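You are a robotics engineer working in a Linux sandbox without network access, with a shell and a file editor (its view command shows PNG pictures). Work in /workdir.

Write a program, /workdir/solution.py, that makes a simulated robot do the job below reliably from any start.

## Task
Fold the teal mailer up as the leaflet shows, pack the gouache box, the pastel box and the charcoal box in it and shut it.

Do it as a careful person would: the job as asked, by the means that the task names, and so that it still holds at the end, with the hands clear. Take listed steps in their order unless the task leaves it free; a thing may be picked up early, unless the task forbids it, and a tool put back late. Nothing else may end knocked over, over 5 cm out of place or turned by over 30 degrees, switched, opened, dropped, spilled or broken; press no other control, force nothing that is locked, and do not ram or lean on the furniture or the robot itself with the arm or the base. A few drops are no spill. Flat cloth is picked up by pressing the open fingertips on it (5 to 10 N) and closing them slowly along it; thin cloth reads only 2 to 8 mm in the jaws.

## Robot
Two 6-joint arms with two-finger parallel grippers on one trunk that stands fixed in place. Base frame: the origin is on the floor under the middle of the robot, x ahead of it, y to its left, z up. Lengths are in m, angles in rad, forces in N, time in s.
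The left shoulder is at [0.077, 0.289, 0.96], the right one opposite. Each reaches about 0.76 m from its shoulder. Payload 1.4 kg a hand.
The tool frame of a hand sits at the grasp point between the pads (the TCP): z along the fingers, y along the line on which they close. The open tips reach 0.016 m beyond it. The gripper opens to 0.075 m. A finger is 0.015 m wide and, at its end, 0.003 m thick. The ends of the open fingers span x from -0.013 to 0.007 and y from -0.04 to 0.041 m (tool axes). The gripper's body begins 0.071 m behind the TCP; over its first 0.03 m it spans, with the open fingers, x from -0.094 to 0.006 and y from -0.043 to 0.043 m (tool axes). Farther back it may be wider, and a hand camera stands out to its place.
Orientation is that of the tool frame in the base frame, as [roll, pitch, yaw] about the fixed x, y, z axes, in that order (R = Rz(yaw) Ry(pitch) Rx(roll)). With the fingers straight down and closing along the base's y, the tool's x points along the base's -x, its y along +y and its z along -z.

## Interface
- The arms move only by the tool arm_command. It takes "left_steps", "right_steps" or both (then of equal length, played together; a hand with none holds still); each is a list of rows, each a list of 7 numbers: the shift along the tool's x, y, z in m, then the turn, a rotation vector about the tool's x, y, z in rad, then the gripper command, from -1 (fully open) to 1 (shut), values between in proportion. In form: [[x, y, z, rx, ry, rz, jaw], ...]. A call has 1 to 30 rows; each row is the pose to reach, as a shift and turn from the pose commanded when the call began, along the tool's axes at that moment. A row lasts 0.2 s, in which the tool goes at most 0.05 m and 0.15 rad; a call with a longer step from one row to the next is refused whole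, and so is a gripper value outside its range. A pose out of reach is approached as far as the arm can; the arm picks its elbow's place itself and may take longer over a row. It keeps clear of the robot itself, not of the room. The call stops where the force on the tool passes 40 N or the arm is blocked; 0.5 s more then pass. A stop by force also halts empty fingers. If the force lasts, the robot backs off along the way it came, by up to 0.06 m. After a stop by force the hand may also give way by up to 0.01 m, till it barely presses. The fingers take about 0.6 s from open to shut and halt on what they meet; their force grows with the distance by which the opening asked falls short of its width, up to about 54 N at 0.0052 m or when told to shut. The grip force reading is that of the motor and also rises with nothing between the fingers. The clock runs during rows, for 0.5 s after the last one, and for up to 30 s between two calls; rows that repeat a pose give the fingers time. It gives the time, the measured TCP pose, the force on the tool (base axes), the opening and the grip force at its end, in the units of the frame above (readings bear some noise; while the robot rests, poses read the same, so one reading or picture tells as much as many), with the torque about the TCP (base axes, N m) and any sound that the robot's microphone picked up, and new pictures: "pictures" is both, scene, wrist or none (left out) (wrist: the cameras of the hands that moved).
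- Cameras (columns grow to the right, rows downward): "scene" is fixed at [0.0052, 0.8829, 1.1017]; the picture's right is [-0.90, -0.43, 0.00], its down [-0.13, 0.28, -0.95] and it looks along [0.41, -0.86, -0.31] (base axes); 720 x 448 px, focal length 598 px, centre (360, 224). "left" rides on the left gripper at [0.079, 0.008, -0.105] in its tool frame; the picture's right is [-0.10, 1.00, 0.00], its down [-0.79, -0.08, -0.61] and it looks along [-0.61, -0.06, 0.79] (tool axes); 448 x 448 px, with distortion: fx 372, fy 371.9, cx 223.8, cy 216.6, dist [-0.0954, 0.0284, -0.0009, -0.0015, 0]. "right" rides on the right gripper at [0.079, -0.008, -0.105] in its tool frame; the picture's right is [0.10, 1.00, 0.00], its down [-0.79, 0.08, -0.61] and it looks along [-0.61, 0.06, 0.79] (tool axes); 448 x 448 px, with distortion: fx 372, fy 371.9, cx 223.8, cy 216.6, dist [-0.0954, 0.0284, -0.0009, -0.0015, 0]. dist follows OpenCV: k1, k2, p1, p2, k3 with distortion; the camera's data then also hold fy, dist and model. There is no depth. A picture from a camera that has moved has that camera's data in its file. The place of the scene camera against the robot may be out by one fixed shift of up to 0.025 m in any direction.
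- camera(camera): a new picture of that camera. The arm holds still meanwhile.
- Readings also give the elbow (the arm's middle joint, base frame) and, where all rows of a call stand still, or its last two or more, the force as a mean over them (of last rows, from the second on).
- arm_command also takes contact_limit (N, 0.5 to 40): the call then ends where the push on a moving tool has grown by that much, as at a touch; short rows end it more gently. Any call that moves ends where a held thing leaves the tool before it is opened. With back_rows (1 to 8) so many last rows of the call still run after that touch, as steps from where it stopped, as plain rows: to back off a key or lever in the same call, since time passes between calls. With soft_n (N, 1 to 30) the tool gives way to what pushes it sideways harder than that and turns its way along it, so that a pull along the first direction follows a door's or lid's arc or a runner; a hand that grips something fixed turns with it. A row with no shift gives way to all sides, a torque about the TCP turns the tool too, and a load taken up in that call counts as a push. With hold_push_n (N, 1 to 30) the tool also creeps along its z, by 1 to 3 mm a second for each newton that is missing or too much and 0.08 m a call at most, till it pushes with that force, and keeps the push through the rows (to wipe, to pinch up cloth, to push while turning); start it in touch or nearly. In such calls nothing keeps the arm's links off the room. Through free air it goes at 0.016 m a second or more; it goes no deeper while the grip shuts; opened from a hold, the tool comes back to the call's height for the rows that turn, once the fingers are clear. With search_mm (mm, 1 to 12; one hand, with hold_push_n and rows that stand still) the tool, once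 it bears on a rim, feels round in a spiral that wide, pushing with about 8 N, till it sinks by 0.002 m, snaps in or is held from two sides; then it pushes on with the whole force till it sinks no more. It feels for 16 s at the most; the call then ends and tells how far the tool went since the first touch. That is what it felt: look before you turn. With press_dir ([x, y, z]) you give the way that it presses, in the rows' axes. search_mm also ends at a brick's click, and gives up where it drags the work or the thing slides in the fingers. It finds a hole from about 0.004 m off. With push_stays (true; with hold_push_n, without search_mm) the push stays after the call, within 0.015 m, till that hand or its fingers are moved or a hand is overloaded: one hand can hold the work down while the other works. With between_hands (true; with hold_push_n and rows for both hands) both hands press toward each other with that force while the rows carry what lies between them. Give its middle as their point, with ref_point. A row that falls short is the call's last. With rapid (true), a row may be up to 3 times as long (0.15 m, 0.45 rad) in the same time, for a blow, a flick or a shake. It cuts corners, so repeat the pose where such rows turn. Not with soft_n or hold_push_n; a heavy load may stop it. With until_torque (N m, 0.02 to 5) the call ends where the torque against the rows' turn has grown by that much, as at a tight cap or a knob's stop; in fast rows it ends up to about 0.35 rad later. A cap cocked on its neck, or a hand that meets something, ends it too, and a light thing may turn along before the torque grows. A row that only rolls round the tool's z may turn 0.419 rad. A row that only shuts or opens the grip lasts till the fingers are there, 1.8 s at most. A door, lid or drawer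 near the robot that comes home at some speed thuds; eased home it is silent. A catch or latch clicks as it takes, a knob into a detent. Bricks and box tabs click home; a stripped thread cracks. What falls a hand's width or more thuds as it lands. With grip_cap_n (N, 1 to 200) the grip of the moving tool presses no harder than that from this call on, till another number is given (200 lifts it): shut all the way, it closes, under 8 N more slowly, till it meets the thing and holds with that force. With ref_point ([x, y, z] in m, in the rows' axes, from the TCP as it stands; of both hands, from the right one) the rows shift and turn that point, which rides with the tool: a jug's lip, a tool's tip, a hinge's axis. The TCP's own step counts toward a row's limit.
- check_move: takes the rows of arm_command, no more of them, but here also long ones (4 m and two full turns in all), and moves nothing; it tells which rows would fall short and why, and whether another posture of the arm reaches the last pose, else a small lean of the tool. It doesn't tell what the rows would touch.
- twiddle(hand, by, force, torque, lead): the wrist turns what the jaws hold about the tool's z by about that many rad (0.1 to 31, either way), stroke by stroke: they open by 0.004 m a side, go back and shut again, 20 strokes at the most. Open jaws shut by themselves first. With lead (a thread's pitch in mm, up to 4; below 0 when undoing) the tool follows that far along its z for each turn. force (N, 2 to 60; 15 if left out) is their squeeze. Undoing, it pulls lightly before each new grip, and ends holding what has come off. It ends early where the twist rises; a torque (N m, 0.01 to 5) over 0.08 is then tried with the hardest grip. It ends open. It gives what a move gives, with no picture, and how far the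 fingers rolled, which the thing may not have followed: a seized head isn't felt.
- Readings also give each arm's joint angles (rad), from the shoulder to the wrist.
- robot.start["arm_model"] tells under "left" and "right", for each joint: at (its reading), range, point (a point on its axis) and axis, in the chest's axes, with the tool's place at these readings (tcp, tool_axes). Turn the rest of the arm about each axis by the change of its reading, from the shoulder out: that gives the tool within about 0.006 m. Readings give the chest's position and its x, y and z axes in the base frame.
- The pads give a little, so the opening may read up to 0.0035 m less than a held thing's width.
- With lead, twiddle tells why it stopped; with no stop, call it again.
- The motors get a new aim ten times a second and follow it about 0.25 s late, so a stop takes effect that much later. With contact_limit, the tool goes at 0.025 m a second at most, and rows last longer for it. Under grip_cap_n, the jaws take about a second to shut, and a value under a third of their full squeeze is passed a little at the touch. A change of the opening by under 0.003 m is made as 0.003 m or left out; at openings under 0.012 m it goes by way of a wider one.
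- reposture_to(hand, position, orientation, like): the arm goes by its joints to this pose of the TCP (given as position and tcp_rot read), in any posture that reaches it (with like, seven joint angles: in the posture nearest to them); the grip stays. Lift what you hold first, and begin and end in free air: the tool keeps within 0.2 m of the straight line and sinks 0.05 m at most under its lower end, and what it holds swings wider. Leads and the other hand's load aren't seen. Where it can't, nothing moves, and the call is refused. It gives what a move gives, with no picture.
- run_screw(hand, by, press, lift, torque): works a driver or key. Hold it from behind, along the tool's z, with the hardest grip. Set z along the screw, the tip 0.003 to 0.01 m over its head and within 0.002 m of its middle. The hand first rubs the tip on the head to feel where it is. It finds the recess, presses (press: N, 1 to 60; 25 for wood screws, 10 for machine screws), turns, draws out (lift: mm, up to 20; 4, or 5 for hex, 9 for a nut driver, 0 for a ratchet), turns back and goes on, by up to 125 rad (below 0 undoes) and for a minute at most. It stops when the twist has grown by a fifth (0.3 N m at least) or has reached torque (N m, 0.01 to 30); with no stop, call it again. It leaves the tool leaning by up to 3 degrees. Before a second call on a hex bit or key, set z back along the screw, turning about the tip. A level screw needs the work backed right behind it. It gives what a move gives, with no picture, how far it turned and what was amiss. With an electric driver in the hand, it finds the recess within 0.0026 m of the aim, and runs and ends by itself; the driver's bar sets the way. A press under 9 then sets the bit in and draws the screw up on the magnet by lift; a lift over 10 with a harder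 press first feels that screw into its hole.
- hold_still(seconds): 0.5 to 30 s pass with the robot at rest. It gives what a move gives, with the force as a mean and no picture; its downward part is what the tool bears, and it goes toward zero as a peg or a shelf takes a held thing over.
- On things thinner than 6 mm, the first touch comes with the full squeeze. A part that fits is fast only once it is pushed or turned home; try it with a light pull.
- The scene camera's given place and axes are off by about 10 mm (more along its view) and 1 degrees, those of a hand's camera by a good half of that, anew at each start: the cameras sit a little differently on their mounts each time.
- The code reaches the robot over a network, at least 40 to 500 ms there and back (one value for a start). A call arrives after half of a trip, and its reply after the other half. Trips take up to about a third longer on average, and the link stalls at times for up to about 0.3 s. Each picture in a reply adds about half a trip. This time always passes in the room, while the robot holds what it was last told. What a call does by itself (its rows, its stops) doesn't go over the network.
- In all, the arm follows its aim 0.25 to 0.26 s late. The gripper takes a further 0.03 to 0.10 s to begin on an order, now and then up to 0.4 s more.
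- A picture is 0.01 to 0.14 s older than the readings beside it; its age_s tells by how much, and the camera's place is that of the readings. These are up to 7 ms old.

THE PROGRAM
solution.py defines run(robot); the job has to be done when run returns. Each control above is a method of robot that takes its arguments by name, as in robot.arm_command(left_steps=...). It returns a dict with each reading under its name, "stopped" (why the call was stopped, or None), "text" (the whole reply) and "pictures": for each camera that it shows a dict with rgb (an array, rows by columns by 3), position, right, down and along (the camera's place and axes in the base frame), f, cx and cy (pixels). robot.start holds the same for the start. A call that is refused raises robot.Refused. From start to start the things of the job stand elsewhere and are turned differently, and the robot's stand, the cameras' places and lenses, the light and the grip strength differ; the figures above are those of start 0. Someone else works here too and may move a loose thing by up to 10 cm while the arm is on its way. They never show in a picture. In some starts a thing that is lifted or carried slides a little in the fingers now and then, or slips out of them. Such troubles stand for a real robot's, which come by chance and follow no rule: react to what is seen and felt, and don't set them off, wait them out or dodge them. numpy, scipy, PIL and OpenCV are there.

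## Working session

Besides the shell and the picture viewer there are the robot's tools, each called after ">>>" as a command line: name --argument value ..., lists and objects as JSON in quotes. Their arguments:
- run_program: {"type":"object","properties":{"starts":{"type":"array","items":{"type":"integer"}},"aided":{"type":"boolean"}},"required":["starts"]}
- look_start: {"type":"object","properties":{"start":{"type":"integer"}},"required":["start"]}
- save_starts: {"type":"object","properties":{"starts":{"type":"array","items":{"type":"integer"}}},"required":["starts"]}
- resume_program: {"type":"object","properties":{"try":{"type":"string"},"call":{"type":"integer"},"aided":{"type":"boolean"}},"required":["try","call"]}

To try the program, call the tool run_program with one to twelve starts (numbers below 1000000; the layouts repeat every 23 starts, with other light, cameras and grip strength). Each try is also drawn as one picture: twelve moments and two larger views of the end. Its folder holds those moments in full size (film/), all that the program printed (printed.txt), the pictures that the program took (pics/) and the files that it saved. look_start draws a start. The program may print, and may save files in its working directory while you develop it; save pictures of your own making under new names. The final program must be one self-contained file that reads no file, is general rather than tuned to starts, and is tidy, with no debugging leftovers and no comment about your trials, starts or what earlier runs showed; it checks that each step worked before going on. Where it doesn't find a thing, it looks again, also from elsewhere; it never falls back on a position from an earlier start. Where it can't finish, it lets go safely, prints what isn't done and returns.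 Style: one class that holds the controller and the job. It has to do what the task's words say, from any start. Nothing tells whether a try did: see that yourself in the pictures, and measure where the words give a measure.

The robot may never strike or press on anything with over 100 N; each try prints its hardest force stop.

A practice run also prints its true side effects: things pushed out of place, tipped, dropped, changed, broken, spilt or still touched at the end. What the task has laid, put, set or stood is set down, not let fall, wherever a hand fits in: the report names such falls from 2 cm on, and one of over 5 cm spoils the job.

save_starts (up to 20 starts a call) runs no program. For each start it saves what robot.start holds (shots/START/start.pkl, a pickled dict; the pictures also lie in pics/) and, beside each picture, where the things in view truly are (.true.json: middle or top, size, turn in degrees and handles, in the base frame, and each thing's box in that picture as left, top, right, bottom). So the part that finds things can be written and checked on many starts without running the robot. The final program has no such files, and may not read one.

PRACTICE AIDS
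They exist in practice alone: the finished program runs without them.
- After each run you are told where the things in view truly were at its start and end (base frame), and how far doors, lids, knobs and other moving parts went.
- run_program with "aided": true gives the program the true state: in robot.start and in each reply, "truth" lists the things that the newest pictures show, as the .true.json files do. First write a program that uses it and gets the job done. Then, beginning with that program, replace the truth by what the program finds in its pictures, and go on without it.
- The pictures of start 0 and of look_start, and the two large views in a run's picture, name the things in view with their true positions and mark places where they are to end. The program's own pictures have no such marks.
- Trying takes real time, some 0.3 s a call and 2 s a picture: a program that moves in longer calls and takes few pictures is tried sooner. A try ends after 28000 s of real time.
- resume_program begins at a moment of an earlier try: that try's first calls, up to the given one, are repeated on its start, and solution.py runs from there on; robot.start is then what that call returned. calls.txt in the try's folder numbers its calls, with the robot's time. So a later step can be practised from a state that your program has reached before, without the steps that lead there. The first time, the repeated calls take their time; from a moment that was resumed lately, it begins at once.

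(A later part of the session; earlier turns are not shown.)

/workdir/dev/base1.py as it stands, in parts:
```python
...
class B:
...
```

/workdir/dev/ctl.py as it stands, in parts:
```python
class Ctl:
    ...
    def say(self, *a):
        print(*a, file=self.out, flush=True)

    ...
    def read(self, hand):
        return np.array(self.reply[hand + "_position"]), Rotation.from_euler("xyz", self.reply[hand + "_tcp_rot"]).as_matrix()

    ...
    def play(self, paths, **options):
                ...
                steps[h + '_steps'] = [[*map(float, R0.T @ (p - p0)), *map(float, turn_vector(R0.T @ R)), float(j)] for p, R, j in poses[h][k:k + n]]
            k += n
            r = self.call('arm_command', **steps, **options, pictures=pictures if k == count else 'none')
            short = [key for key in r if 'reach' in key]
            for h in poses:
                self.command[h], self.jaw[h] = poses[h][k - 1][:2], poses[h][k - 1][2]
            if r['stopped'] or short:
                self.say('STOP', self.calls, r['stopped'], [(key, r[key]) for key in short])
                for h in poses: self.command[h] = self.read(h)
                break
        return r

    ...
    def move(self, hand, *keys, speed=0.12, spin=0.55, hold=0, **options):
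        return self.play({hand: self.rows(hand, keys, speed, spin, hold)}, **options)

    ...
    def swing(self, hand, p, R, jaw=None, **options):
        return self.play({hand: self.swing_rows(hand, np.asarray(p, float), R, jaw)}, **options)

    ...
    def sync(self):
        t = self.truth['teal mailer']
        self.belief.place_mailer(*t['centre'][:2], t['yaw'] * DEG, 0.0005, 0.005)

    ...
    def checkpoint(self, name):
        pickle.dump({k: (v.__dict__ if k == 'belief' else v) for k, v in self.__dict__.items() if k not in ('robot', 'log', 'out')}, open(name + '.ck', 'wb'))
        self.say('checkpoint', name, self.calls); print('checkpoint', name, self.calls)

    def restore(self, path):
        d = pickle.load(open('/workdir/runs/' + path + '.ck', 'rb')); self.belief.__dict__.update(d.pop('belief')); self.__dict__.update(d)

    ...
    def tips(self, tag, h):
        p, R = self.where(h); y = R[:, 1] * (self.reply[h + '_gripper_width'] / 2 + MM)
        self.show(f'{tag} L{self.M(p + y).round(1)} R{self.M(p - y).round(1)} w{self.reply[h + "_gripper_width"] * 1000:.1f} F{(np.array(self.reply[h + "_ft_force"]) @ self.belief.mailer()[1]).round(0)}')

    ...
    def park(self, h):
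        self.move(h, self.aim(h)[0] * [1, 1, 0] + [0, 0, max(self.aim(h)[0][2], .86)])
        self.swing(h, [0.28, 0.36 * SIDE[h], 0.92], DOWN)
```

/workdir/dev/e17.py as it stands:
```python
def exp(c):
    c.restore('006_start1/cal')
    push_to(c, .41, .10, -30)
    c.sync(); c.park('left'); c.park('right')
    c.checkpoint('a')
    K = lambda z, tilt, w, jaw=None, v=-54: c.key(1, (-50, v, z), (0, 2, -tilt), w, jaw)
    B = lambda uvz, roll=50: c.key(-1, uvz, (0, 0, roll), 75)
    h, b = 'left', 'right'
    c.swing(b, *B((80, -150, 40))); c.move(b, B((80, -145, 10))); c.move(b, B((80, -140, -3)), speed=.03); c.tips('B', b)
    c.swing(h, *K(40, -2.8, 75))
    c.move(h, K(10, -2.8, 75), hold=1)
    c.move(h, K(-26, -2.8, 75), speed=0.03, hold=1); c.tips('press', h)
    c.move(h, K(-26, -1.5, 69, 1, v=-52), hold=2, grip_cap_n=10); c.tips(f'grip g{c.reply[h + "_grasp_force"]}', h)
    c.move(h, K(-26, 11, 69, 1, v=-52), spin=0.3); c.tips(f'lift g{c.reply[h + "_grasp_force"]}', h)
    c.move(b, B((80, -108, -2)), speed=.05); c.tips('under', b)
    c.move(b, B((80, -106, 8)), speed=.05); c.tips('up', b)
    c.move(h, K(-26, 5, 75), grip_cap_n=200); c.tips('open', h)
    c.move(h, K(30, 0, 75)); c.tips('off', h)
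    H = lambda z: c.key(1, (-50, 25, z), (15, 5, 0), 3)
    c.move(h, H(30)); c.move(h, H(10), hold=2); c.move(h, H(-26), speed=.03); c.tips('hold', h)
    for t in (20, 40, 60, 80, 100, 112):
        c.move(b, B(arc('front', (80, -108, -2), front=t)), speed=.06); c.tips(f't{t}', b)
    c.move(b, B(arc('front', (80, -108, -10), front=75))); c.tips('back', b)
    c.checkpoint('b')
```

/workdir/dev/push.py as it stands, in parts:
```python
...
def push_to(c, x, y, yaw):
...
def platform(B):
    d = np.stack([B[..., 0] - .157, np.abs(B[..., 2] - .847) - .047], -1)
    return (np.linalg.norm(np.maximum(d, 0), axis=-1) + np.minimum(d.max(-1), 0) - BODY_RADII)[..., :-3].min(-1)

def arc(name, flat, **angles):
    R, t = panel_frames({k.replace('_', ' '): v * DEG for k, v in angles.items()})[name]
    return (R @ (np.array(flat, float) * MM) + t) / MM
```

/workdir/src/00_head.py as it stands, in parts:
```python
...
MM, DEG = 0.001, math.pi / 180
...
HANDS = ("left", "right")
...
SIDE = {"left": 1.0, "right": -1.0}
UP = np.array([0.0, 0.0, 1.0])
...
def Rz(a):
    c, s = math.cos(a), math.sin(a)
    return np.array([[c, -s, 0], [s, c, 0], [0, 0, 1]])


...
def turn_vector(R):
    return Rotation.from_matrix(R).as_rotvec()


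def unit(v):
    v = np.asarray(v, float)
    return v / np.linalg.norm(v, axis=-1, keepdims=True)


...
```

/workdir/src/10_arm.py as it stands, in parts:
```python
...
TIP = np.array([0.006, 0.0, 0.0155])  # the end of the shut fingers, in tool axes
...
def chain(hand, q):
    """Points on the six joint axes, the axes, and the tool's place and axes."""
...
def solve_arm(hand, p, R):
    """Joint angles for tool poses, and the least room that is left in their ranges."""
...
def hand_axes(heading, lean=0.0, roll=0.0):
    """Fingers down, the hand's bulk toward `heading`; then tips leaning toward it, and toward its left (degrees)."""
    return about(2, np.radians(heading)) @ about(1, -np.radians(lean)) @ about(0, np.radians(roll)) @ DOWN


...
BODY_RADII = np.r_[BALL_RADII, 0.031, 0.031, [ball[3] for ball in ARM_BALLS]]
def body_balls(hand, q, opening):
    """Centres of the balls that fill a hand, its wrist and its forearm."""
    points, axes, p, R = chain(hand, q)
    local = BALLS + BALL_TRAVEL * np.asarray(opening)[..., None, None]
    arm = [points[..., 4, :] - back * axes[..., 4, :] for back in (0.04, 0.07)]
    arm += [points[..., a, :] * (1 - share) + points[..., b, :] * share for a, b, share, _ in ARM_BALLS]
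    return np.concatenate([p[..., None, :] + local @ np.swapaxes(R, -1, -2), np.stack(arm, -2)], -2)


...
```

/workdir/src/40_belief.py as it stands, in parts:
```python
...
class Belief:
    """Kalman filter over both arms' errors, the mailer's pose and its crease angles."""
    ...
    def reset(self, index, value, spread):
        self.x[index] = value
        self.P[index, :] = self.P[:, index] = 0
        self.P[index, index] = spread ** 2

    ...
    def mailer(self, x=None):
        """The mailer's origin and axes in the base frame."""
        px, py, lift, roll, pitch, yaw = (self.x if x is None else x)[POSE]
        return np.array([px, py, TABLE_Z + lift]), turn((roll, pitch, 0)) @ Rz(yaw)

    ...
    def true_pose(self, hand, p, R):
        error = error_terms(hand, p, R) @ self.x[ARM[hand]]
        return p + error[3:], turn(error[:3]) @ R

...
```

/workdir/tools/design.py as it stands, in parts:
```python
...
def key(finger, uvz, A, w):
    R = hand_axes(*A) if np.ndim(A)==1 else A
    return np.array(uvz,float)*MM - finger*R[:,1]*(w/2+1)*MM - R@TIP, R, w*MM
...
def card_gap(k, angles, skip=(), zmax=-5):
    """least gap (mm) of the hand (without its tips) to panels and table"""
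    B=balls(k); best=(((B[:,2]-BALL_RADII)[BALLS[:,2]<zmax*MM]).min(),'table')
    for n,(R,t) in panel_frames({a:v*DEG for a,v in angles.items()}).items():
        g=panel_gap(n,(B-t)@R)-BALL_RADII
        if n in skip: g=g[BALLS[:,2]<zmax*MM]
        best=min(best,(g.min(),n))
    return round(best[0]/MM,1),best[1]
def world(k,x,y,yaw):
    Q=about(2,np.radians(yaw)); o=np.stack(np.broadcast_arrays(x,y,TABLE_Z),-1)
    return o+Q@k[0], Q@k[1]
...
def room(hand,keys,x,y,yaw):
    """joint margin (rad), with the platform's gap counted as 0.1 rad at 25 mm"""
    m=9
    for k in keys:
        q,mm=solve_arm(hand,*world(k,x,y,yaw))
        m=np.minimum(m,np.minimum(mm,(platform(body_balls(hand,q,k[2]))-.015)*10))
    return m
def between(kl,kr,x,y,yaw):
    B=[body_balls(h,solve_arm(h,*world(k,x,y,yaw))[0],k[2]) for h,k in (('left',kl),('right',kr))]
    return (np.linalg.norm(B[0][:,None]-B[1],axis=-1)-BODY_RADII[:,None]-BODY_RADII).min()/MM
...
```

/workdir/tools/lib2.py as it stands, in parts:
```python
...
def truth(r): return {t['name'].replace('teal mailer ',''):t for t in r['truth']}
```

```bash
cd /workdir && cat > tools/lg2.py <<'F'
import sys; sys.path.insert(0,'tools'); from lib2 import *
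class U(pickle.Unpickler):
    def find_class(self,m,n): return globals()[n] if n in('Belief','View') else super().find_class(m,n)
def load(run): return U(open(glob.glob(f'runs/{run}*')[0]+'/log.pkl','rb')).load()
if __name__=='__main__':
    log=load(sys.argv[1]); h=sys.argv[2]
    for n,r,x in log:
        if int(sys.argv[3])<=n<=int(sys.argv[4]) and h+'_position' in r:
            b=Belief(); b.x=x; p,R=b.true_pose(h,np.array(r[h+'_position']),Rotation.from_euler('xyz',r[h+'_tcp_rot']).as_matrix())
            o,A=b.mailer(); print(n,((p+R@TIP-o)@A/MM).round(1),r[h+'_ft_force'],r['stopped'],truth(r).get('teal mailer',{}).get('centre'))
F
python3 tools/lg2.py 023 right 36 72
```

```text
36 [ 323.4 -260.3  178.9] [1.1, -0.5, -0.6] None [0.38, 0.043, 0.742]
37 [194.4 -71.6  40.6] [-4.3, -2.1, 0.4] None [0.38, 0.043, 0.742]
38 [194.4 -70.3  12.1] [-3.5, -1.2, 1.9] None [0.38, 0.043, 0.742]
39 [194.4 -69.8   1.2] [1.4, 0.9, 2.1] None [0.38, 0.043, 0.742]
40 [199.9  39.1   2.3] [-11.5, -5.5, 4.2] None [0.408, 0.056, 0.742]
41 [200.5  38.8  50.6] [1.0, -0.2, -1.8] None [0.408, 0.056, 0.742]
42 [197.9 -30.3  50.2] [1.9, 1.0, -0.9] None [0.408, 0.056, 0.742]
43 [197.9 -30.4  50.3] [2.1, -0.2, -1.1] None [0.408, 0.056, 0.742]
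44 [ 151.6 -126.3   37.9] [6.5, 2.5, -1.8] None [0.408, 0.056, 0.742]
45 [ 151.7 -123.4   12.3] [-0.2, -0.9, 1.4] None [0.408, 0.056, 0.742]
46 [ 151.7 -123.3   -1.4] [-4.2, -1.8, 4.6] None [0.408, 0.056, 0.742]
47 [166.  -36.5  -0.7] [-10.9, -4.9, 2.6] None [0.425, 0.067, 0.742]
48 [167.2 -36.7  46.5] [4.6, 2.3, -1.4] None [0.425, 0.067, 0.742]
49 [159.2 -73.6 120.6] [-12.8, -6.5, -1.4] None [0.425, 0.067, 0.742]
50 [ 220.4 -393.7  180.3] [5.1, 0.3, 0.7] None [0.425, 0.067, 0.742]
51 [ 219.7 -393.4  180. ] [1.4, -0.2, 0.7] None [0.425, 0.067, 0.742]
52 [ 219.7 -393.4  180. ] [2.4, -0.2, 0.8] None [0.425, 0.067, 0.742]
53 [ 219.7 -393.4  180. ] [1.4, -0.5, 1.7] None [0.425, 0.067, 0.742]
54 [ 219.7 -393.5  180. ] [1.9, -0.5, 0.6] None [0.421, 0.054, 0.742]
55 [ 219.7 -393.5  180. ] [2.6, -1.2, 0.4] None [0.417, 0.051, 0.742]
56 [ 165.6 -400.   180. ] [0.9, 0.1, 0.9] None [0.417, 0.051, 0.742]
57 [ 165.6 -399.9  179.9] [0.8, -0.5, 0.8] None [0.417, 0.051, 0.742]
58 [ 150.3 -125.2   41.2] [-7.8, -3.3, 0.2] None [0.417, 0.051, 0.742]
59 [ 151.9 -123.5   12. ] [0.9, 1.3, 1.8] None [0.417, 0.051, 0.742]
60 [ 151.  -122.6   -0.8] [-0.8, -0.7, 1.7] None [0.417, 0.051, 0.742]
61 [157.  -84.   -0.4] [-10.1, -4.3, 3.1] None [0.417, 0.051, 0.742]
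62 [157.8 -84.   47.9] [-1.7, 0.1, -0.6] None [0.417, 0.051, 0.742]
63 [157.7 -83.9  47.8] [1.4, -0.1, 0.0] None [0.417, 0.051, 0.742]
64 [157.7 -83.9  47.8] [0.8, 1.0, -0.5] None [0.417, 0.051, 0.742]
65 [ 151.4 -124.7   37.4] [5.9, 3.4, 0.3] None [0.417, 0.051, 0.742]
66 [ 151.6 -123.3   12. ] [-1.2, -0.8, 2.3] None [0.417, 0.051, 0.742]
67 [ 152.5 -123.8   -1.2] [-5.3, -2.3, 6.1] None [0.417, 0.051, 0.742]
68 [157.7 -83.   -0.6] [-12.3, -5.2, 4.0] None [0.417, 0.051, 0.742]
69 [158.4 -82.7  47.1] [6.4, 3.0, -1.4] None [0.417, 0.051, 0.742]
70 [158.5 -82.8  46.8] [2.5, 1.6, 0.5] None [0.417, 0.051, 0.742]
71 [158.5 -82.8  46.8] [2.6, 0.6, 0.2] None [0.417, 0.051, 0.742]
72 [ 151.  -125.    37.4] [7.2, 3.7, -1.6] None [0.417, 0.051, 0.742]
```

```bash
cd /workdir && python3 - <<'F'
s=open('dev/ctl.py').read()
s=s.replace("for h in poses: self.command[h] = self.read(h)","for h in (HANDS if r['stopped'] else poses): self.command[h] = self.read(h)")
open('dev/ctl.py','w').write(s)
s=open('dev/e17.py').read()
s=s.replace("""    c.restore('006_start1/cal')
    push_to(c, .41, .10, -30)
    c.sync(); c.park('left'); c.park('right')
    c.checkpoint('a')
""","    c.restore('023_start1/a')\n").replace("c.move(b, B((80, -145, 10))); c.move(b, B((80, -140, -3)), speed=.03)","c.move(b, B((80, -140, 4)), speed=.05)").replace("(80, -108, -2)), speed=.05","(80, -110, 4)), speed=.05").replace("(80, -106, 8)","(80, -102, 14)").replace("K(-26, 11,","K(-26, 12,")
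open('dev/e17.py','w').write(s)
F
./mk dev/push.py dev/e17.py
```

```text
(no output)
```

>>> resume_program --try "023_start1" --call 87 --aided true

```text
start 1: the program ran to its end; ended at 182 s after 21 calls; force stops 0; side effects: gift box is still touched; picture: runs/024_start1/film.png
truly, at the start (base frame, m): teal mailer middle [0.419, 0.068, 0.741], turned -85.0 degrees; gouache box middle [0.509, -0.245, 0.748], turned -118.0 degrees; teal mailer inside top [0.423, 0.069, 0.743], turned -85.0 degrees; pastel box middle [0.284, -0.202, 0.748], turned 100.0 degrees; charcoal box middle [0.386, -0.265, 0.748], turned -82.0 degrees; teal mailer front wall middle [0.328, 0.06, 0.741], turned to 0.0 degrees (shut 90.0, open 0.0); teal mailer right inner wall middle [0.439, -0.136, 0.741], turned to 0.0 degrees (shut 90.0, open 0.0); teal mailer right front ear middle [0.34, -0.061, 0.741], turned to -0.0 degrees (shut 90.0, open 0.0); teal mailer right wall top middle [0.435, -0.1, 0.741], turned to 0.0 degrees (shut 90.0, open 0.0); teal mailer left front ear middle [0.317, 0.18, 0.741], turned to -0.0 degrees (shut 90.0, open 0.0); teal mailer right outer wall middle [0.432, -0.063, 0.741], turned to -0.0 degrees (shut 90.0, open 0.0); teal mailer left outer wall middle [0.407, 0.2, 0.741], turned to -0.0 degrees (shut 90.0, open 0.0); teal mailer right back ear middle [0.522, -0.044, 0.741], turned to 0.0 degrees (shut 90.0, open 0.0); teal mailer left wall top middle [0.404, 0.236, 0.741], turned to 0.0 degrees (shut 90.0, open 0.0); teal mailer back wall middle [0.512, 0.077, 0.741], turned to -0.0 degrees (shut 90.0, open 0.0); leaflet middle [0.694, -0.328, 0.873], turned -90.0 degrees
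truly, at the end (base frame, m): teal mailer middle [0.464, 0.107, 0.741], turned -38.0 degrees; gouache box middle [0.509, -0.245, 0.748], turned -118.0 degrees; teal mailer inside top [0.466, 0.11, 0.743], turned -38.0 degrees; pastel box middle [0.284, -0.202, 0.748], turned 100.0 degrees; charcoal box middle [0.386, -0.265, 0.748], turned -82.0 degrees; teal mailer front wall middle [0.407, 0.034, 0.742], turned to 1.0 degrees (shut 90.0, open 0.0); teal mailer left front ear middle [0.312, 0.11, 0.742], turned to 0.1 degrees (shut 90.0, open 0.0); teal mailer right front ear middle [0.503, -0.04, 0.742], turned to 0.0 degrees (shut 90.0, open 0.0); teal mailer left outer wall middle [0.36, 0.188, 0.742], turned to 0.1 degrees (shut 90.0, open 0.0); teal mailer left wall top middle [0.331, 0.211, 0.742], turned to -0.1 degrees (shut 90.0, open 0.0); teal mailer back wall middle [0.521, 0.18, 0.742], turned to -0.0 degrees (shut 90.0, open 0.0); teal mailer left back ear middle [0.425, 0.253, 0.742], turned to 0.2 degrees (shut 90.0, open 0.0); teal mailer left inner wall middle [0.303, 0.234, 0.742], turned to 0.1 degrees (shut 90.0, open 0.0); teal mailer right outer wall middle [0.568, 0.025, 0.742], turned to 0.1 degrees (shut 90.0, open 0.0); teal mailer right wall top middle [0.597, 0.002, 0.742], turned to -0.0 degrees (shut 90.0, open 0.0); teal mailer right inner wall middle [0.625, -0.02, 0.742], turned to -0.0 degrees (shut 90.0, open 0.0)
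truly, parts that move: teal mailer front wall turns from 90 (shut) to 0 (open) degrees: 0 at the start, 0 to 15.4 on the way, 1 at the end; teal mailer right inner wall turns from 90 (shut) to 0 (open) degrees: 0 at the start, -0.1 to 0.1 on the way, -0 at the end; teal mailer right front ear turns from 90 (shut) to 0 (open) degrees: -0 at the start, -0 to -0 on the way, 0 at the end; teal mailer right wall top turns from 90 (shut) to 0 (open) degrees: 0 at the start, -0.1 to 0.1 on the way, -0 at the end; teal mailer left front ear turns from 90 (shut) to 0 (open) degrees: -0 at the start, -0 to 0.1 on the way, 0.1 at the end; teal mailer right outer wall turns from 90 (shut) to 0 (open) degrees: -0 at the start, -0.1 to 0.1 on the way, 0.1 at the end; teal mailer left outer wall turns from 90 (shut) to 0 (open) degrees: -0 at the start, -0 to 0.1 on the way, 0.1 at the end; teal mailer right back ear turns from 90 (shut) to 0 (open) degrees: 0 at the start, 0 to 0.1 on the way, 0.1 at the end
checkpoint b 108
```

```bash
cd /workdir && cat $(ls -d runs/* | tail -1)/log.txt
```

```text
B L[ 79.5 -91.3  63. ] R[  79.6 -140.8    4. ] w75.0 F[ 1. -1.  3.] #89 t153 | box[0. 0. 2.] 0 tilt0 
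STOP 92 None [('left hand out of reach, approached as far as the arm can', 'row 6 (row 6: the arm would meet the other arm; short by 0.007 m and 0.0 rad)')]
press L[-48.3 -54.5   3.5] R[ -48.3 -131.4    0.2] w75.0 F[-3.  0. 10.] #92 t160 | box[0. 0. 2.] 0 tilt0 
STOP 93 None [('left hand out of reach, approached as far as the arm can', 'row 1 (row 1: the arm would meet the other arm; short by 0.015 m and 0.0 rad)')]
grip g6.7 L[-47.5 -63.7   2.6] R[ -47.5 -127.1   -0. ] w61.4 F[-4. -1. 11.] #93 t162 | box[ 1. -1.  2.] 0 tilt0 
lift g8.0 L[-47.4 -64.    2. ] R[ -47.6 -124.2   15.9] w59.8 F[ 1. -3. 21.] #94 t163 | box[ 1. -1.  2.] 1 tilt0 fw=15
under L[ 80.2 -61.1  63.2] R[  80.3 -110.7    4.2] w75.0 F[-0. -2.  2.] #95 t165 | box[ 1. -1.  2.] 1 tilt0 fw=15
up L[ 80.1 -59.   62.1] R[  79.5 -110.1    4.5] w75.0 F[ 1. -1. -3.] #96 t166 | box[ 1. -1.  2.] 1 tilt0 fw=15
STOP 97 None [('left hand out of reach, approached as far as the arm can', 'row 1 (row 1: the arm would meet the other arm; short by 0.004 m and 0.052 rad)')]
open L[-47.5 -62.6   1.6] R[ -46.9 -136.3   20.3] w74.1 F[-1. -2. 23.] #97 t168 | box[-1.  1.  2.] 1 tilt0 fw=12
STOP 98 None [('left hand out of reach, approached as far as the arm can', 'row 1 (row 1: the arm would meet the other arm; short by 0.007 m and 0.087 rad)')]
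off L[-47.5 -62.6   1.6] R[ -46.9 -136.3   20.3] w74.1 F[-2. -2. 23.] #98 t168 | box[-1.  1.  2.] 1 tilt0 fw=12
hold L[-47.7  18.8  -5.1] R[-46.7  15.1  -5. ] w1.8 F[-6. -5. 35.] #101 t174 | box[-1. 73.  1.] 3 tilt0 fw=1
t20 L[ 81.7 -58.2  69. ] R[  81.8 -108.2   10.4] w75.0 F[ 1.  3. -2.] #102 t175 | box[-1. 73.  1.] 3 tilt0 fw=1
t40 L[ 79.4 -51.5  84.5] R[  79.2 -101.4   25.8] w75.0 F[ 0.  1. -5.] #103 t176 | box[-1. 73.  1.] 3 tilt0 fw=1
t60 L[ 79.5 -39.2  95.8] R[ 79.4 -89.1  37.2] w75.0 F[ 1.  2. -4.] #104 t177 | box[-1. 73.  1.] 3 tilt0 fw=1
t80 L[ 80.7 -22.8 106.9] R[ 80.7 -72.   47.7] w75.0 F[-0. -2. -1.] #105 t178 | box[-1. 73.  1.] 3 tilt0 fw=1
t100 L[ 79.8  -5.7 109.1] R[ 79.9 -55.   49.9] w75.0 F[-0. -3.  3.] #106 t180 | box[-1. 73.  1.] 3 tilt0 fw=1
t112 L[ 79.5   4.  106.9] R[ 79.7 -45.3  47.7] w75.0 F[-2. -4.  2.] #107 t180 | box[-1. 73.  1.] 3 tilt0 fw=1
back L[ 80.2 -34.2 100.6] R[ 79.6 -84.   41.9] w75.0 F[ 2.  3. -2.] #108 t182 | box[-1. 73.  1.] 3 tilt0 fw=1
checkpoint b 108
```

```bash
cd /workdir && cat > dev/e18.py <<'F'
import re
def exp(c):
    c.restore('006_start1/cal')
    c.swing('left', [.36, .25, .84], hand_axes(0)); c.swing('right', [.36, -.25, .84], hand_axes(0))
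    rng = np.random.default_rng(0); out = []
    def steps(h, poses, jaw):
        p0, R0 = c.command[h]
        return [[*map(float, R0.T @ (p - p0)), *map(float, turn_vector(R0.T @ R)), jaw] for p, R in poses]
    while len(out) < 150:
        mode = len(out) % 5 == 4
        R = {h: hand_axes(rng.uniform(-130, 70) * SIDE[h], rng.uniform(-5, 35), rng.uniform(-50, 50)) for h in HANDS}
        mid = np.array([rng.uniform(.33, .48), rng.uniform(-.08, .12), .76])
        d = Rz(rng.uniform(-.9, .9))[:, 1]
        P = {'left': np.array([mid + d * s for s in np.linspace(.2, -.09, 30)]), 'right': np.array([mid - d * .09 + UP * rng.uniform(0, .05)] * 30)}
        if mode:
            P['right'] = np.array([[.36, -.3, .84]] * 30); R['right'] = hand_axes(0)
            P['left'] = np.array([[.45 - .01 * k, mid[1] + .05, .76 + rng.uniform(0, .0001)] for k in range(30)])
        S = {h: solve_arm(h, P[h], R[h]) for h in HANDS}
        B = {h: body_balls(h, S[h][0], .075) for h in HANDS}
        G = np.linalg.norm(B['left'][:, :, None] - B['right'][:, None], axis=-1) - BODY_RADII[:, None] - BODY_RADII
        g = platform(B['left']) if mode else G.min((1, 2))
        k = int((g > -.02).cumprod().sum())
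        if g[0] < .07 or k > 29 or min(S[h][1][:k + 1].min() for h in HANDS) < .08: continue
        if not mode and min(platform(B[h][:k + 1]).min() for h in HANDS) < .05: continue
        r = c.robot.check_move(**{h + '_steps': steps(h, [(p, R[h]) for p in P[h][:k + 1]], -1.0) for h in HANDS})
        out.append((mode, {h: S[h][0] for h in HANDS}, g, r['text']))
    pickle.dump(out, open('cm.pkl', 'wb'))
    for o in out[:5]: c.say(o[3][:400])
F
./mk dev/push.py dev/e18.py
```

```text
(no output)
```

>>> resume_program --try "006_start1" --call 27

```text
start 1: the program ran to its end; ended at 105 s after 152 calls; force stops 0; side effects: none; picture: runs/025_start1/film.png
truly, at the start (base frame, m): teal mailer middle [0.419, 0.068, 0.741], turned -85.0 degrees; gouache box middle [0.509, -0.245, 0.748], turned -118.0 degrees; teal mailer inside top [0.423, 0.069, 0.743], turned -85.0 degrees; pastel box middle [0.284, -0.202, 0.748], turned 100.0 degrees; charcoal box middle [0.386, -0.265, 0.748], turned -82.0 degrees; teal mailer front wall middle [0.328, 0.06, 0.741], turned to 0.0 degrees (shut 90.0, open 0.0); teal mailer right inner wall middle [0.439, -0.136, 0.741], turned to 0.0 degrees (shut 90.0, open 0.0); teal mailer right front ear middle [0.34, -0.061, 0.741], turned to -0.0 degrees (shut 90.0, open 0.0); teal mailer right wall top middle [0.435, -0.1, 0.741], turned to 0.0 degrees (shut 90.0, open 0.0); teal mailer left front ear middle [0.317, 0.18, 0.741], turned to -0.0 degrees (shut 90.0, open 0.0); teal mailer right outer wall middle [0.432, -0.063, 0.741], turned to -0.0 degrees (shut 90.0, open 0.0); teal mailer left outer wall middle [0.407, 0.2, 0.741], turned to -0.0 degrees (shut 90.0, open 0.0); teal mailer right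 back ear middle [0.522, -0.044, 0.741], turned to 0.0 degrees (shut 90.0, open 0.0); teal mailer left wall top middle [0.404, 0.236, 0.741], turned to 0.0 degrees (shut 90.0, open 0.0); teal mailer back wall middle [0.512, 0.077, 0.741], turned to -0.0 degrees (shut 90.0, open 0.0); leaflet middle [0.694, -0.328, 0.873], turned -90.0 degrees
truly, at the end (base frame, m): teal mailer middle [0.419, 0.068, 0.741], turned -85.0 degrees; gouache box middle [0.509, -0.245, 0.748], turned -118.0 degrees; teal mailer inside top [0.423, 0.069, 0.743], turned -85.0 degrees; pastel box middle [0.284, -0.202, 0.748], turned 100.0 degrees; charcoal box middle [0.386, -0.265, 0.748], turned -82.0 degrees; teal mailer left wall top middle [0.404, 0.236, 0.741], turned to 0.0 degrees (shut 90.0, open 0.0); teal mailer left inner wall middle [0.4, 0.272, 0.741], turned to 0.0 degrees (shut 90.0, open 0.0); teal mailer left outer wall middle [0.407, 0.2, 0.741], turned to -0.0 degrees (shut 90.0, open 0.0); teal mailer left front ear middle [0.317, 0.18, 0.741], turned to -0.0 degrees (shut 90.0, open 0.0); teal mailer right inner wall middle [0.439, -0.136, 0.741], turned to 0.0 degrees (shut 90.0, open 0.0); teal mailer left back ear middle [0.499, 0.198, 0.741], turned to 0.0 degrees (shut 90.0, open 0.0); teal mailer right wall top middle [0.435, -0.1, 0.741], turned to 0.0 degrees (shut 90.0, open 0.0); teal mailer right front ear middle [0.34, -0.061, 0.741], turned to -0.0 degrees (shut 90.0, open 0.0); teal mailer front wall middle [0.328, 0.06, 0.741], turned to 0.0 degrees (shut 90.0, open 0.0); teal mailer right outer wall middle [0.432, -0.063, 0.741], turned to -0.0 degrees (shut 90.0, open 0.0); teal mailer back wall middle [0.512, 0.077, 0.741], turned to -0.0 degrees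 (shut 90.0, open 0.0)
truly, parts that move: teal mailer front wall turns from 90 (shut) to 0 (open) degrees: 0 at the start, 0 to 0 on the way, 0 at the end; teal mailer right inner wall turns from 90 (shut) to 0 (open) degrees: 0 at the start, 0 to 0 on the way, 0 at the end; teal mailer right front ear turns from 90 (shut) to 0 (open) degrees: -0 at the start, -0 to -0 on the way, -0 at the end; teal mailer right wall top turns from 90 (shut) to 0 (open) degrees: 0 at the start, 0 to 0 on the way, 0 at the end; teal mailer left front ear turns from 90 (shut) to 0 (open) degrees: -0 at the start, -0 to -0 on the way, -0 at the end; teal mailer right outer wall turns from 90 (shut) to 0 (open) degrees: -0 at the start, -0 to -0 on the way, -0 at the end; teal mailer left outer wall turns from 90 (shut) to 0 (open) degrees: -0 at the start, -0 to -0 on the way, -0 at the end; teal mailer right back ear turns from 90 (shut) to 0 (open) degrees: 0 at the start, 0 to 0 on the way, 0 at the end
```

```bash
cd /workdir && cat $(ls -d runs/* | tail -1)/log.txt
```

```text
left hand would fall short: row 13, 14, 15, 16, 17, 18, 19, 20 (row 13: the arm would meet the other arm; short by 0.008 m and 0.0 rad; another posture of the arm reaches the last pose)
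left hand would fall short: row 23, 24, 25, 26, 27 (row 23: the arm would meet the other arm; short by 0.013 m and 0.0 rad; another posture of the arm reaches the last pose)
left hand would fall short: row 10, 11, 12, 13, 14, 15, 16, 17, 18 (row 10: the arm would meet the other arm; short by 0.01 m and 0.0 rad; another posture of the arm reaches the last pose)
left hand would fall short: row 22, 23, 24, 25 (row 22: the arm would meet the other arm; short by 0.012 m and 0.0 rad; another posture of the arm reaches the last pose)
every row is in reach
```

```bash
cd /workdir && cat > tools/d2.py <<'F'
from design import *
import re
out=pickle.load(open('runs/025_start1/cm.pkl','rb'))
def part(i): return 'finger' if i<70 else 'plate' if i<86 else 'motor' if i<89 else 'stalk' if i<92 else 'cam' if i==92 else f'arm{i-93}'
res=[];plat=[]
for mode,Q,g,text in out:
    m=re.search(r'row (\d+): ([^;]*); short by ([\d.]+)',text)
    if not m: (plat if mode else res).append((-99,'none',round(g.min()*1000))); continue
    k=int(m[1])-1; t=max(k-float(m[3])/.01,0); k0=int(t)
    B={h:body_balls(h,Q[h][k0]*(1-t+k0)+Q[h][k0+1]*(t-k0),.075) for h in HANDS}
    if mode:
        b=B['left']; d=np.stack([b[...,0]-.157, np.abs(b[...,2]-.847)-.047],-1); gg=(np.linalg.norm(np.maximum(d,0),axis=-1)+np.minimum(d.max(-1),0)-BODY_RADII)[:-3]
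        plat.append((round(gg.min()*1000),part(gg.argmin()),round(b[gg.argmin(),2],2),m[2][-12:]))
    else:
        G=np.linalg.norm(B['left'][:,None]-B['right'],axis=-1)-BODY_RADII[:,None]-BODY_RADII
        i,j=np.unravel_index(G.argmin(),G.shape); res.append((round(G.min()*1000),'-'.join(sorted((part(i),part(j)))),k))
from collections import defaultdict
D=defaultdict(list)
for r in res: D[r[1]].append(r[0])
for k,v in D.items(): print(k,sorted(v))
print([(a[0],a[1],float(a[2])) for a in sorted(plat)])
F
python3 tools/d2.py
```

```text
finger-finger [-20, -18, -18, -17, -15, -15, -15, -14, -12, -12, -11, -11, -10, -9, -7, -7, -7, -5, -2, 0, 2, 3, 6, 11, 12, 15, 23, 25, 31, 33, 36, 40, 40, 44, 66]
finger-stalk [-8, -8]
arm1-finger [14, 26, 32]
finger-plate [-20, -19, -16, -15, -14, -12, -11, -10, -10, -9, -6, -4, -3, -3, 3, 10, 16, 24, 27, 31, 55]
arm2-finger [4, 4, 15, 18, 31]
none [-99, -99, -99, -99, -99, -99, -99, -99, -99, -99, -99, -99, -99, -99, -99, -99, -99, -99, -99, -99, -99, -99]
finger-motor [-20, -14, -7, -5, -3, 2, 5, 5, 6, 13, 15, 16, 26]
arm3-arm3 [46, 46]
cam-cam [10, 11, 12, 25, 52]
arm3-arm4 [24, 52]
cam-motor [6]
cam-finger [-10, -2, -1, 16, 16]
cam-plate [-10]
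arm0-finger [44]
arm4-finger [55]
arm4-arm5 [56]
[(-99, 'none', -77.0), (-99, 'none', -77.0), (-99, 'none', -76.0), (-99, 'none', -69.0), (-99, 'none', -56.0), (-99, 'none', -42.0), (-99, 'none', -39.0), (-12, 'arm1', 0.89), (-11, 'arm1', 0.91), (-7, 'arm1', 0.91), (-5, 'cam', 0.86), (-3, 'cam', 0.86), (1, 'arm1', 0.88), (2, 'cam', 0.86), (3, 'cam', 0.84), (3, 'cam', 0.87), (4, 'arm1', 0.85), (6, 'finger', 0.82), (7, 'finger', 0.84), (8, 'cam', 0.82), (8, 'finger', 0.84), (9, 'cam', 0.86), (10, 'cam', 0.84), (10, 'finger', 0.83), (11, 'finger', 0.84), (13, 'cam', 0.8), (15, 'cam', 0.8), (15, 'cam', 0.83), (15, 'cam', 0.84), (16, 'cam', 0.83)]
```

```bash
cd /workdir && sed -i 's/while len(out) < 150/while len(out) < 900/; s/mode = len(out) % 5 == 4/mode = False/; s/rng = np.random.default_rng(0)/rng = np.random.default_rng(1)/; s/(g > -.02)/(g > -.035)/; s/for o in out\[:5\].*/pass/' dev/e18.py && python3 - <<'F'
s=open('/workdir/dev/e18.py').read()
s=s.replace("        mode = False\n","        mode = False\n        if len(out) == 600 and c.jaw['left'] < 0:\n            for h in HANDS: c.move(h, (None, None, .95), hold=4)\n").replace("-1.0) for h in HANDS}","c.jaw[h]) for h in HANDS}").replace("rng.uniform(0, .05)]","rng.uniform(0, .08)]").replace("rng.uniform(-5, 35), rng.uniform(-50, 50)","rng.uniform(-10, 45), rng.uniform(-55, 55)")
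open('/workdir/dev/e18.py','w').write(s)
F
./mk dev/push.py dev/e18.py
```

```text
(no output)
```

>>> resume_program --try "006_start1" --call 27

```text
start 1: the program ran to its end; ended at 388 s after 904 calls; force stops 0; side effects: none; picture: runs/026_start1/film.png
truly, at the start (base frame, m): teal mailer middle [0.419, 0.068, 0.741], turned -85.0 degrees; gouache box middle [0.509, -0.245, 0.748], turned -118.0 degrees; teal mailer inside top [0.423, 0.069, 0.743], turned -85.0 degrees; pastel box middle [0.284, -0.202, 0.748], turned 100.0 degrees; charcoal box middle [0.386, -0.265, 0.748], turned -82.0 degrees; teal mailer front wall middle [0.328, 0.06, 0.741], turned to 0.0 degrees (shut 90.0, open 0.0); teal mailer right inner wall middle [0.439, -0.136, 0.741], turned to 0.0 degrees (shut 90.0, open 0.0); teal mailer right front ear middle [0.34, -0.061, 0.741], turned to -0.0 degrees (shut 90.0, open 0.0); teal mailer right wall top middle [0.435, -0.1, 0.741], turned to 0.0 degrees (shut 90.0, open 0.0); teal mailer left front ear middle [0.317, 0.18, 0.741], turned to -0.0 degrees (shut 90.0, open 0.0); teal mailer right outer wall middle [0.432, -0.063, 0.741], turned to -0.0 degrees (shut 90.0, open 0.0); teal mailer left outer wall middle [0.407, 0.2, 0.741], turned to -0.0 degrees (shut 90.0, open 0.0); teal mailer right back ear middle [0.522, -0.044, 0.741], turned to 0.0 degrees (shut 90.0, open 0.0); teal mailer left wall top middle [0.404, 0.236, 0.741], turned to 0.0 degrees (shut 90.0, open 0.0); teal mailer back wall middle [0.512, 0.077, 0.741], turned to -0.0 degrees (shut 90.0, open 0.0); leaflet middle [0.694, -0.328, 0.873], turned -90.0 degrees
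truly, at the end (base frame, m): teal mailer middle [0.419, 0.068, 0.741], turned -85.0 degrees; gouache box middle [0.509, -0.245, 0.748], turned -118.0 degrees; teal mailer inside top [0.423, 0.069, 0.743], turned -85.0 degrees; pastel box middle [0.284, -0.202, 0.748], turned 100.0 degrees; charcoal box middle [0.386, -0.265, 0.748], turned -82.0 degrees; teal mailer left wall top middle [0.404, 0.236, 0.741], turned to 0.0 degrees (shut 90.0, open 0.0); teal mailer left inner wall middle [0.4, 0.272, 0.741], turned to 0.0 degrees (shut 90.0, open 0.0); teal mailer left outer wall middle [0.407, 0.2, 0.741], turned to -0.0 degrees (shut 90.0, open 0.0); teal mailer left front ear middle [0.317, 0.18, 0.741], turned to -0.0 degrees (shut 90.0, open 0.0); teal mailer right inner wall middle [0.439, -0.136, 0.741], turned to 0.0 degrees (shut 90.0, open 0.0); teal mailer left back ear middle [0.499, 0.198, 0.741], turned to 0.0 degrees (shut 90.0, open 0.0); teal mailer right wall top middle [0.435, -0.1, 0.741], turned to 0.0 degrees (shut 90.0, open 0.0); teal mailer right front ear middle [0.34, -0.061, 0.741], turned to -0.0 degrees (shut 90.0, open 0.0); teal mailer front wall middle [0.328, 0.06, 0.741], turned to 0.0 degrees (shut 90.0, open 0.0); teal mailer right outer wall middle [0.432, -0.063, 0.741], turned to -0.0 degrees (shut 90.0, open 0.0); teal mailer back wall middle [0.512, 0.077, 0.741], turned to -0.0 degrees (shut 90.0, open 0.0)
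truly, parts that move: teal mailer front wall turns from 90 (shut) to 0 (open) degrees: 0 at the start, 0 to 0 on the way, 0 at the end; teal mailer right inner wall turns from 90 (shut) to 0 (open) degrees: 0 at the start, 0 to 0 on the way, 0 at the end; teal mailer right front ear turns from 90 (shut) to 0 (open) degrees: -0 at the start, -0 to -0 on the way, -0 at the end; teal mailer right wall top turns from 90 (shut) to 0 (open) degrees: 0 at the start, 0 to 0 on the way, 0 at the end; teal mailer left front ear turns from 90 (shut) to 0 (open) degrees: -0 at the start, -0 to -0 on the way, -0 at the end; teal mailer right outer wall turns from 90 (shut) to 0 (open) degrees: -0 at the start, -0 to -0 on the way, -0 at the end; teal mailer left outer wall turns from 90 (shut) to 0 (open) degrees: -0 at the start, -0 to -0 on the way, -0 at the end; teal mailer right back ear turns from 90 (shut) to 0 (open) degrees: 0 at the start, 0 to 0 on the way, 0 at the end
```

```bash
cd /workdir && cat > tools/d3.py <<'F'
from design import *
import re
from scipy.optimize import least_squares
out=pickle.load(open('runs/026_start1/cm.pkl','rb'))
def frames(h,q):
    P,A,p,R=chain(h,q)
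    W=np.stack([A[4],A[3],np.cross(A[4],A[3])],1); f=unit(P[3]-P[2]); F=np.stack([f,A[2],np.cross(f,A[2])],1)
    return np.array([p,P[4],P[3]]),np.array([R,W,F])
D=[];S=[]
for n,(mode,Q,g,text) in enumerate(out):
    m=re.search(r'row (\d+): ([^;]*); short by ([\d.]+)',text)
    if not m or 'other arm' not in m[2]: continue
    k=int(m[1])-1; t=max(k-float(m[3])/.01,0); k0=int(t)
    if k<1: continue
    D.append([frames(h,Q[h][k0]*(1-t+k0)+Q[h][k0+1]*(t-k0)) for h in HANDS]); S.append(n>=600)
S=np.array(S); print(len(D),S.sum())
O=np.array([[d[i][0] for i in (0,1)] for d in D]); RR=np.array([[d[i][1] for i in (0,1)] for d in D])
link=np.array([0]*7+[1]*3+[2]*3)
x0=np.array([[0,0,0,20],[-10,0,-35,30],[-42,0,-75,55],[-44,0,-120,45],[-44,0,-160,40],[76,0,-110,25],[30,0,-105,15],[-50,0,0,40],[0,0,0,40],[0,0,60,40],[0,0,0,50],[-70,0,0,50],[-150,0,0,55]],float)
def gap(x,soft):
    x=x.reshape(-1,4); B=O[:,:,link]*1000+np.einsum('nhkij,kj->nhki',RR[:,:,link],x[:,:3])
    G=(np.linalg.norm(B[:,0,:,None]-B[:,1,None],axis=-1)-x[:,3,None]-x[:,3]).reshape(len(B),-1)
    m=G.min(1); return m-soft*np.log(np.exp(-(G-m[:,None])/soft).sum(1))
x=x0.ravel()
for soft in (8,4,2,.5):
    x=least_squares(lambda x:np.r_[gap(x,soft),(x-x0.ravel())*.1],x,loss='soft_l1',f_scale=3,max_nfev=40).x
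g=gap(x,.01); print(x.reshape(-1,4).round()); print(np.percentile(g[~S],[1,5,25,50,75,95,99]),np.percentile(g[S],[1,5,25,50,75,95,99]))
F
python3 tools/d3.py
```

```text
886 294
[[ -14.    5.   14.   13.]
 [ -93.  -28.  -61.    6.]
 [ -76.   43.  -63.   20.]
 [ -44.   -0. -154.   35.]
 [ -54.    1. -207.   25.]
 [  83.   -1. -126.    7.]
 [  -9.   55.  -68.    8.]
 [   2.   -2.   45.   44.]
 [  66.   -1.    1.   37.]
 [  -6.    7.   80.   53.]
 [   8.  -27.   10.   24.]
 [ -57.   17.   16.   53.]
 [-143.   -3.   44.   38.]]
[-10.7  -6.5  -2.2   0.4   3.3   8.6  17.6] [-23.2 -12.3  -4.2  -1.1   2.6   8.7  15.1]
```

```bash
cd /workdir && sed -i 's/points\[..., 4, :\] - back \* axes\[..., 4, :\] for back in (0.04, 0.07)/points[..., 4, :] + out * axes[..., 4, :] for out in (0.04, 0.07)/' src/10_arm.py && cat > tools/d2.py <<'F'
from design import *
import re
from scipy.optimize import least_squares
out=pickle.load(open('runs/026_start1/cm.pkl','rb'))
N=len(BODY_RADII)
def part(i): return 0 if i<24 else 1 if i<60 else 2 if i<70 else 3 if i<86 else 4 if i<89 else 5 if i<92 else 6 if i==92 else i-93+7
names=['tip','finger','root','plate','motor','stalk','cam']+[f'arm{i}' for i in range(10)]
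part=np.array([part(i) for i in range(N)]); GG=[]
for n,(mode,Q,g,text) in enumerate(out):
    m=re.search(r'row (\d+): ([^;]*); short by ([\d.]+)',text)
    if not m or 'other arm' not in m[2]: continue
    k=int(m[1])-1; t=max(k-float(m[3])/.01,0); k0=int(t)
    if k<1: continue
    B={h:body_balls(h,Q[h][k0]*(1-t+k0)+Q[h][k0+1]*(t-k0),.075 if n<600 else .002) for h in HANDS}
    G=(np.linalg.norm(B['left'][:,None]-B['right'],axis=-1)-BODY_RADII[:,None]-BODY_RADII)*1000
    GG.append([[G[part==a][:,part==b].min() for b in range(17)] for a in range(17)])
GG=np.array(GG); print(np.percentile(GG[:590].min((1,2)),[1,5,25,50,75,95,99]),np.percentile(GG[600:].min((1,2)),[1,5,25,50,75,95,99]))
def gap(x,soft):
    G=(GG-x[:,None]-x).reshape(len(GG),-1); m=G.min(1); return m-soft*np.log(np.exp(-(G-m[:,None])/soft).sum(1))
x=np.zeros(17)
for soft in (5,2,.5): x=least_squares(lambda x:np.r_[gap(x,soft),x*.1],x,loss='soft_l1',f_scale=3).x
print({n:round(v) for n,v in zip(names,x)}); print(np.percentile(gap(x,.01),[1,5,25,50,75,95,99]))
F
python3 tools/d2.py
```

```text
[-29.5 -20.1  -8.7   1.8   7.5  16.2  19.2] [-22.  -16.9  -2.8   4.7  10.8  18.4  20.5]
{'tip': -4, 'finger': -10, 'root': -3, 'plate': -4, 'motor': -26, 'stalk': -6, 'cam': -11, 'arm0': 2, 'arm1': 5, 'arm2': 4, 'arm3': 12, 'arm4': 8, 'arm5': -12, 'arm6': -25, 'arm7': -26, 'arm8': 0, 'arm9': 0}
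[-12.6  -9.7  -4.1   0.2   3.3   8.6  12.4]
```

```bash
cd /workdir
cat > tools/d1.py <<'F'
from design import *
yaws=range(-70,21,10)
for ua,ha,ub,g,roll in ((-50,0,80,0,50),(-80,0,88,0,50),(-80,0,88,15,50),(-80,0,88,30,50),(-60,0,88,25,50),(-30,0,88,30,50)):
    A=[key(1,(ua,-54,z),(ha,2,r),w) for z,r,w in ((30,3,75),(-26,3,75),(-26,-13,68))]
    B=[key(-1,(ub,v,z),(g,0,roll),75) for v,z in ((-140,4),(-108,4),(-102,14))]
    print(ua,ub,g,[[round(min(between(a,b,x,y,yaw) for a in A for b in B)) for yaw in (-50,-30,-10)] for x,y in ((.4,.07),(.36,.16),(.44,.14))])
F
python3 tools/d1.py
```

```text
-50 80 0 [[-5, 0, 0], [-4, -2, 0], [0, -4, 0]]
-80 88 0 [[1, 1, -11], [1, 1, -7], [1, 1, -2]]
-80 88 15 [[23, 20, 5], [23, 23, 8], [23, 23, 12]]
-80 88 30 [[26, 34, 24], [27, 31, 26], [29, 28, 4]]
-60 88 25 [[9, 17, 10], [9, 13, 14], [12, 10, 2]]
-30 88 30 [[-14, -3, -1], [-13, -8, -2], [-11, -11, -16]]
```

```bash
cd /workdir && cat >> tools/design.py <<'F'
PART=['tip']*24+['finger']*36+['root']*10+['plate']*16+['motor']*3+['stalk']*3+['cam','j5a','j5b','wrist','j4','j45','fore1','fore2','fore3','fore4','elbow']
def gapmap(kl,kr,x,y,yaw,names=False):
    B=[body_balls(h,solve_arm(h,*world(k,x,y,yaw))[0],k[2])[...,24:,:] for h,k in (('left',kl),('right',kr))]
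    a,b=B; r=BODY_RADII[24:]
    G=np.sqrt(np.maximum((a*a).sum(-1)[...,:,None]+(b*b).sum(-1)[...,None,:]-2*a@np.swapaxes(b,-1,-2),0))-r[:,None]-r
    if names: i,j=np.unravel_index(G.argmin(),G.shape); return round(G.min()/MM),PART[i+24],PART[j+24]
    return G.min((-1,-2))
def both(L,R,x,y,yaw,pairs=None):
    """room of two hands' keys, the gap between them counted as 0.1 rad at 30 mm"""
    m=np.minimum(room('left',L,x,y,yaw),room('right',R,x,y,yaw))
    for i,j in pairs or [(i,j) for i in range(len(L)) for j in range(len(R))]:
        m=np.minimum(m,(gapmap(L[i],R[j],x,y,yaw)-.02)*10)
    return m
F
cat > tools/d1.py <<'F'
from design import *
import itertools
X,Y,YA=np.meshgrid(np.arange(.32,.47,.035),np.arange(.04,.21,.04),np.arange(-60,11,10),indexing='ij')
res=[]
for ua,la,ub,g,roll,lb,w in itertools.product((-80,-104),(2,12),(88,102),(0,15,30),(45,),(0,-10),(75,20)):
    A=[key(1,(ua,-54,z),(0,la,r),ww) for z,r,ww in ((-20,3,75),(-20,-13,68))]
    B=[key(-1,(ub,v,z),(g,lb,roll),w) for v,z in ((-104,10),)]
    m=both(A,B,X,Y,YA); res.append(((m>.15).sum(),ua,la,ub,g,roll,lb,w,gapmap(A[0],B[0],.4,.12,-30,True),card_gap(B[0],{'front':14},['front'])))
for r in sorted(res,reverse=True)[:14]: print(*r)
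for r in sorted([r for r in res if r[1]==-80],reverse=True)[:5]: print(*r)
F
python3 tools/d1.py
```

```text
71 -80 2 102 15 45 0 20 (50, 'j5b', 'cam') (np.float64(-3.0), 'right front ear')
69 -80 2 88 15 45 0 20 (47, 'j5b', 'cam') (np.float64(-2.7), 'right front ear')
66 -80 2 88 30 45 0 20 (59, 'j5b', 'plate') (np.float64(-2.2), 'right front ear')
64 -80 2 102 15 45 -10 20 (46, 'j5b', 'cam') (np.float64(-3.2), 'right front ear')
63 -80 2 102 30 45 0 20 (65, 'j5b', 'cam') (np.float64(-2.8), 'right front ear')
61 -80 12 102 0 45 -10 20 (51, 'root', 'cam') (np.float64(-4.0), 'right front ear')
60 -80 12 88 15 45 0 20 (48, 'root', 'cam') (np.float64(-2.7), 'right front ear')
60 -80 2 88 15 45 -10 20 (41, 'j5b', 'cam') (np.float64(-3.2), 'right front ear')
60 -104 2 88 15 45 0 20 (51, 'j5b', 'cam') (np.float64(-2.7), 'right front ear')
59 -80 12 88 0 45 -10 20 (42, 'root', 'cam') (np.float64(-4.0), 'right front ear')
57 -80 2 88 30 45 -10 20 (54, 'j5b', 'cam') (np.float64(-3.5), 'right front ear')
56 -80 12 102 15 45 0 75 (44, 'j5b', 'cam') (np.float64(-3.0), 'right front ear')
56 -80 12 102 15 45 0 20 (57, 'root', 'cam') (np.float64(-3.0), 'right front ear')
56 -80 2 102 30 45 0 75 (39, 'j5b', 'cam') (np.float64(-2.8), 'right front ear')
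71 -80 2 102 15 45 0 20 (50, 'j5b', 'cam') (np.float64(-3.0), 'right front ear')
69 -80 2 88 15 45 0 20 (47, 'j5b', 'cam') (np.float64(-2.7), 'right front ear')
66 -80 2 88 30 45 0 20 (59, 'j5b', 'plate') (np.float64(-2.2), 'right front ear')
64 -80 2 102 15 45 -10 20 (46, 'j5b', 'cam') (np.float64(-3.2), 'right front ear')
63 -80 2 102 30 45 0 20 (65, 'j5b', 'cam') (np.float64(-2.8), 'right front ear')
```

```bash
cd /workdir && cat > dev/e17.py <<'F'
def exp(c):
    c.restore('023_start1/a')
    K = lambda z, tilt, w, jaw=None, v=-54: c.key(1, (-80, v, z), (0, 2, -tilt), w, jaw)
    B = lambda uvz, roll=48: c.key(-1, uvz, (18, 0, roll), 30)
    h, b = 'left', 'right'
    c.swing(b, *B((90, -165, 40))); c.move(b, B((88, -145, 5)), speed=.05); c.tips('B', b)
    c.swing(h, *K(40, -2.8, 75))
    c.move(h, K(10, -2.8, 75), hold=1)
    c.move(h, K(-26, -2.8, 75), speed=0.03, hold=1); c.tips('press', h)
    c.move(h, K(-26, -1.5, 69, 1, v=-52), hold=2, grip_cap_n=10); c.tips(f'grip g{c.reply[h + "_grasp_force"]}', h)
    c.move(h, K(-26, 12, 69, 1, v=-52), spin=0.3); c.tips(f'lift g{c.reply[h + "_grasp_force"]}', h)
    c.move(b, B((88, -112, 4)), speed=.05); c.tips('under', b)
    c.move(b, B((88, -106, 10)), speed=.05); c.tips('up', b)
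    c.move(h, K(-26, 8, 75), K(-26, 0, 75), grip_cap_n=200); c.tips('open', h)
    for t in (25, 45, 65):
        c.move(b, B(arc('front', (88, -108, -2), front=t)), speed=.06); c.tips(f't{t}', b)
    c.move(b, B(arc('front', (88, -108, -10), front=40)), B((100, -170, 40))); c.tips('back', b); c.tips('A', h)
    c.park(b)
    for w in (50, 30, 12):
        c.move(h, *[K(-22, 0, x, v=-55) for x in (w + 12, w + 6, w)]); c.tips(f'w{w}', h)
    c.move(h, K(-22, 0, 3, 1, v=-56), hold=2); c.tips(f'shut g{c.reply[h + "_grasp_force"]}', h)
    for a in (10, 20):
        c.move(h, K(-22, a, 3, 1, v=-56), spin=.3); c.tips(f'a{a}', h)
    c.move(h, K(-22, 0, 3, 1, v=-56), spin=.3); c.tips('back', h)
    c.checkpoint('b')
    c.move(h, K(-10, 0, 25, v=-46), hold=2); c.tips('open', h)
F
./mk dev/push.py dev/e17.py
```

```text
(no output)
```

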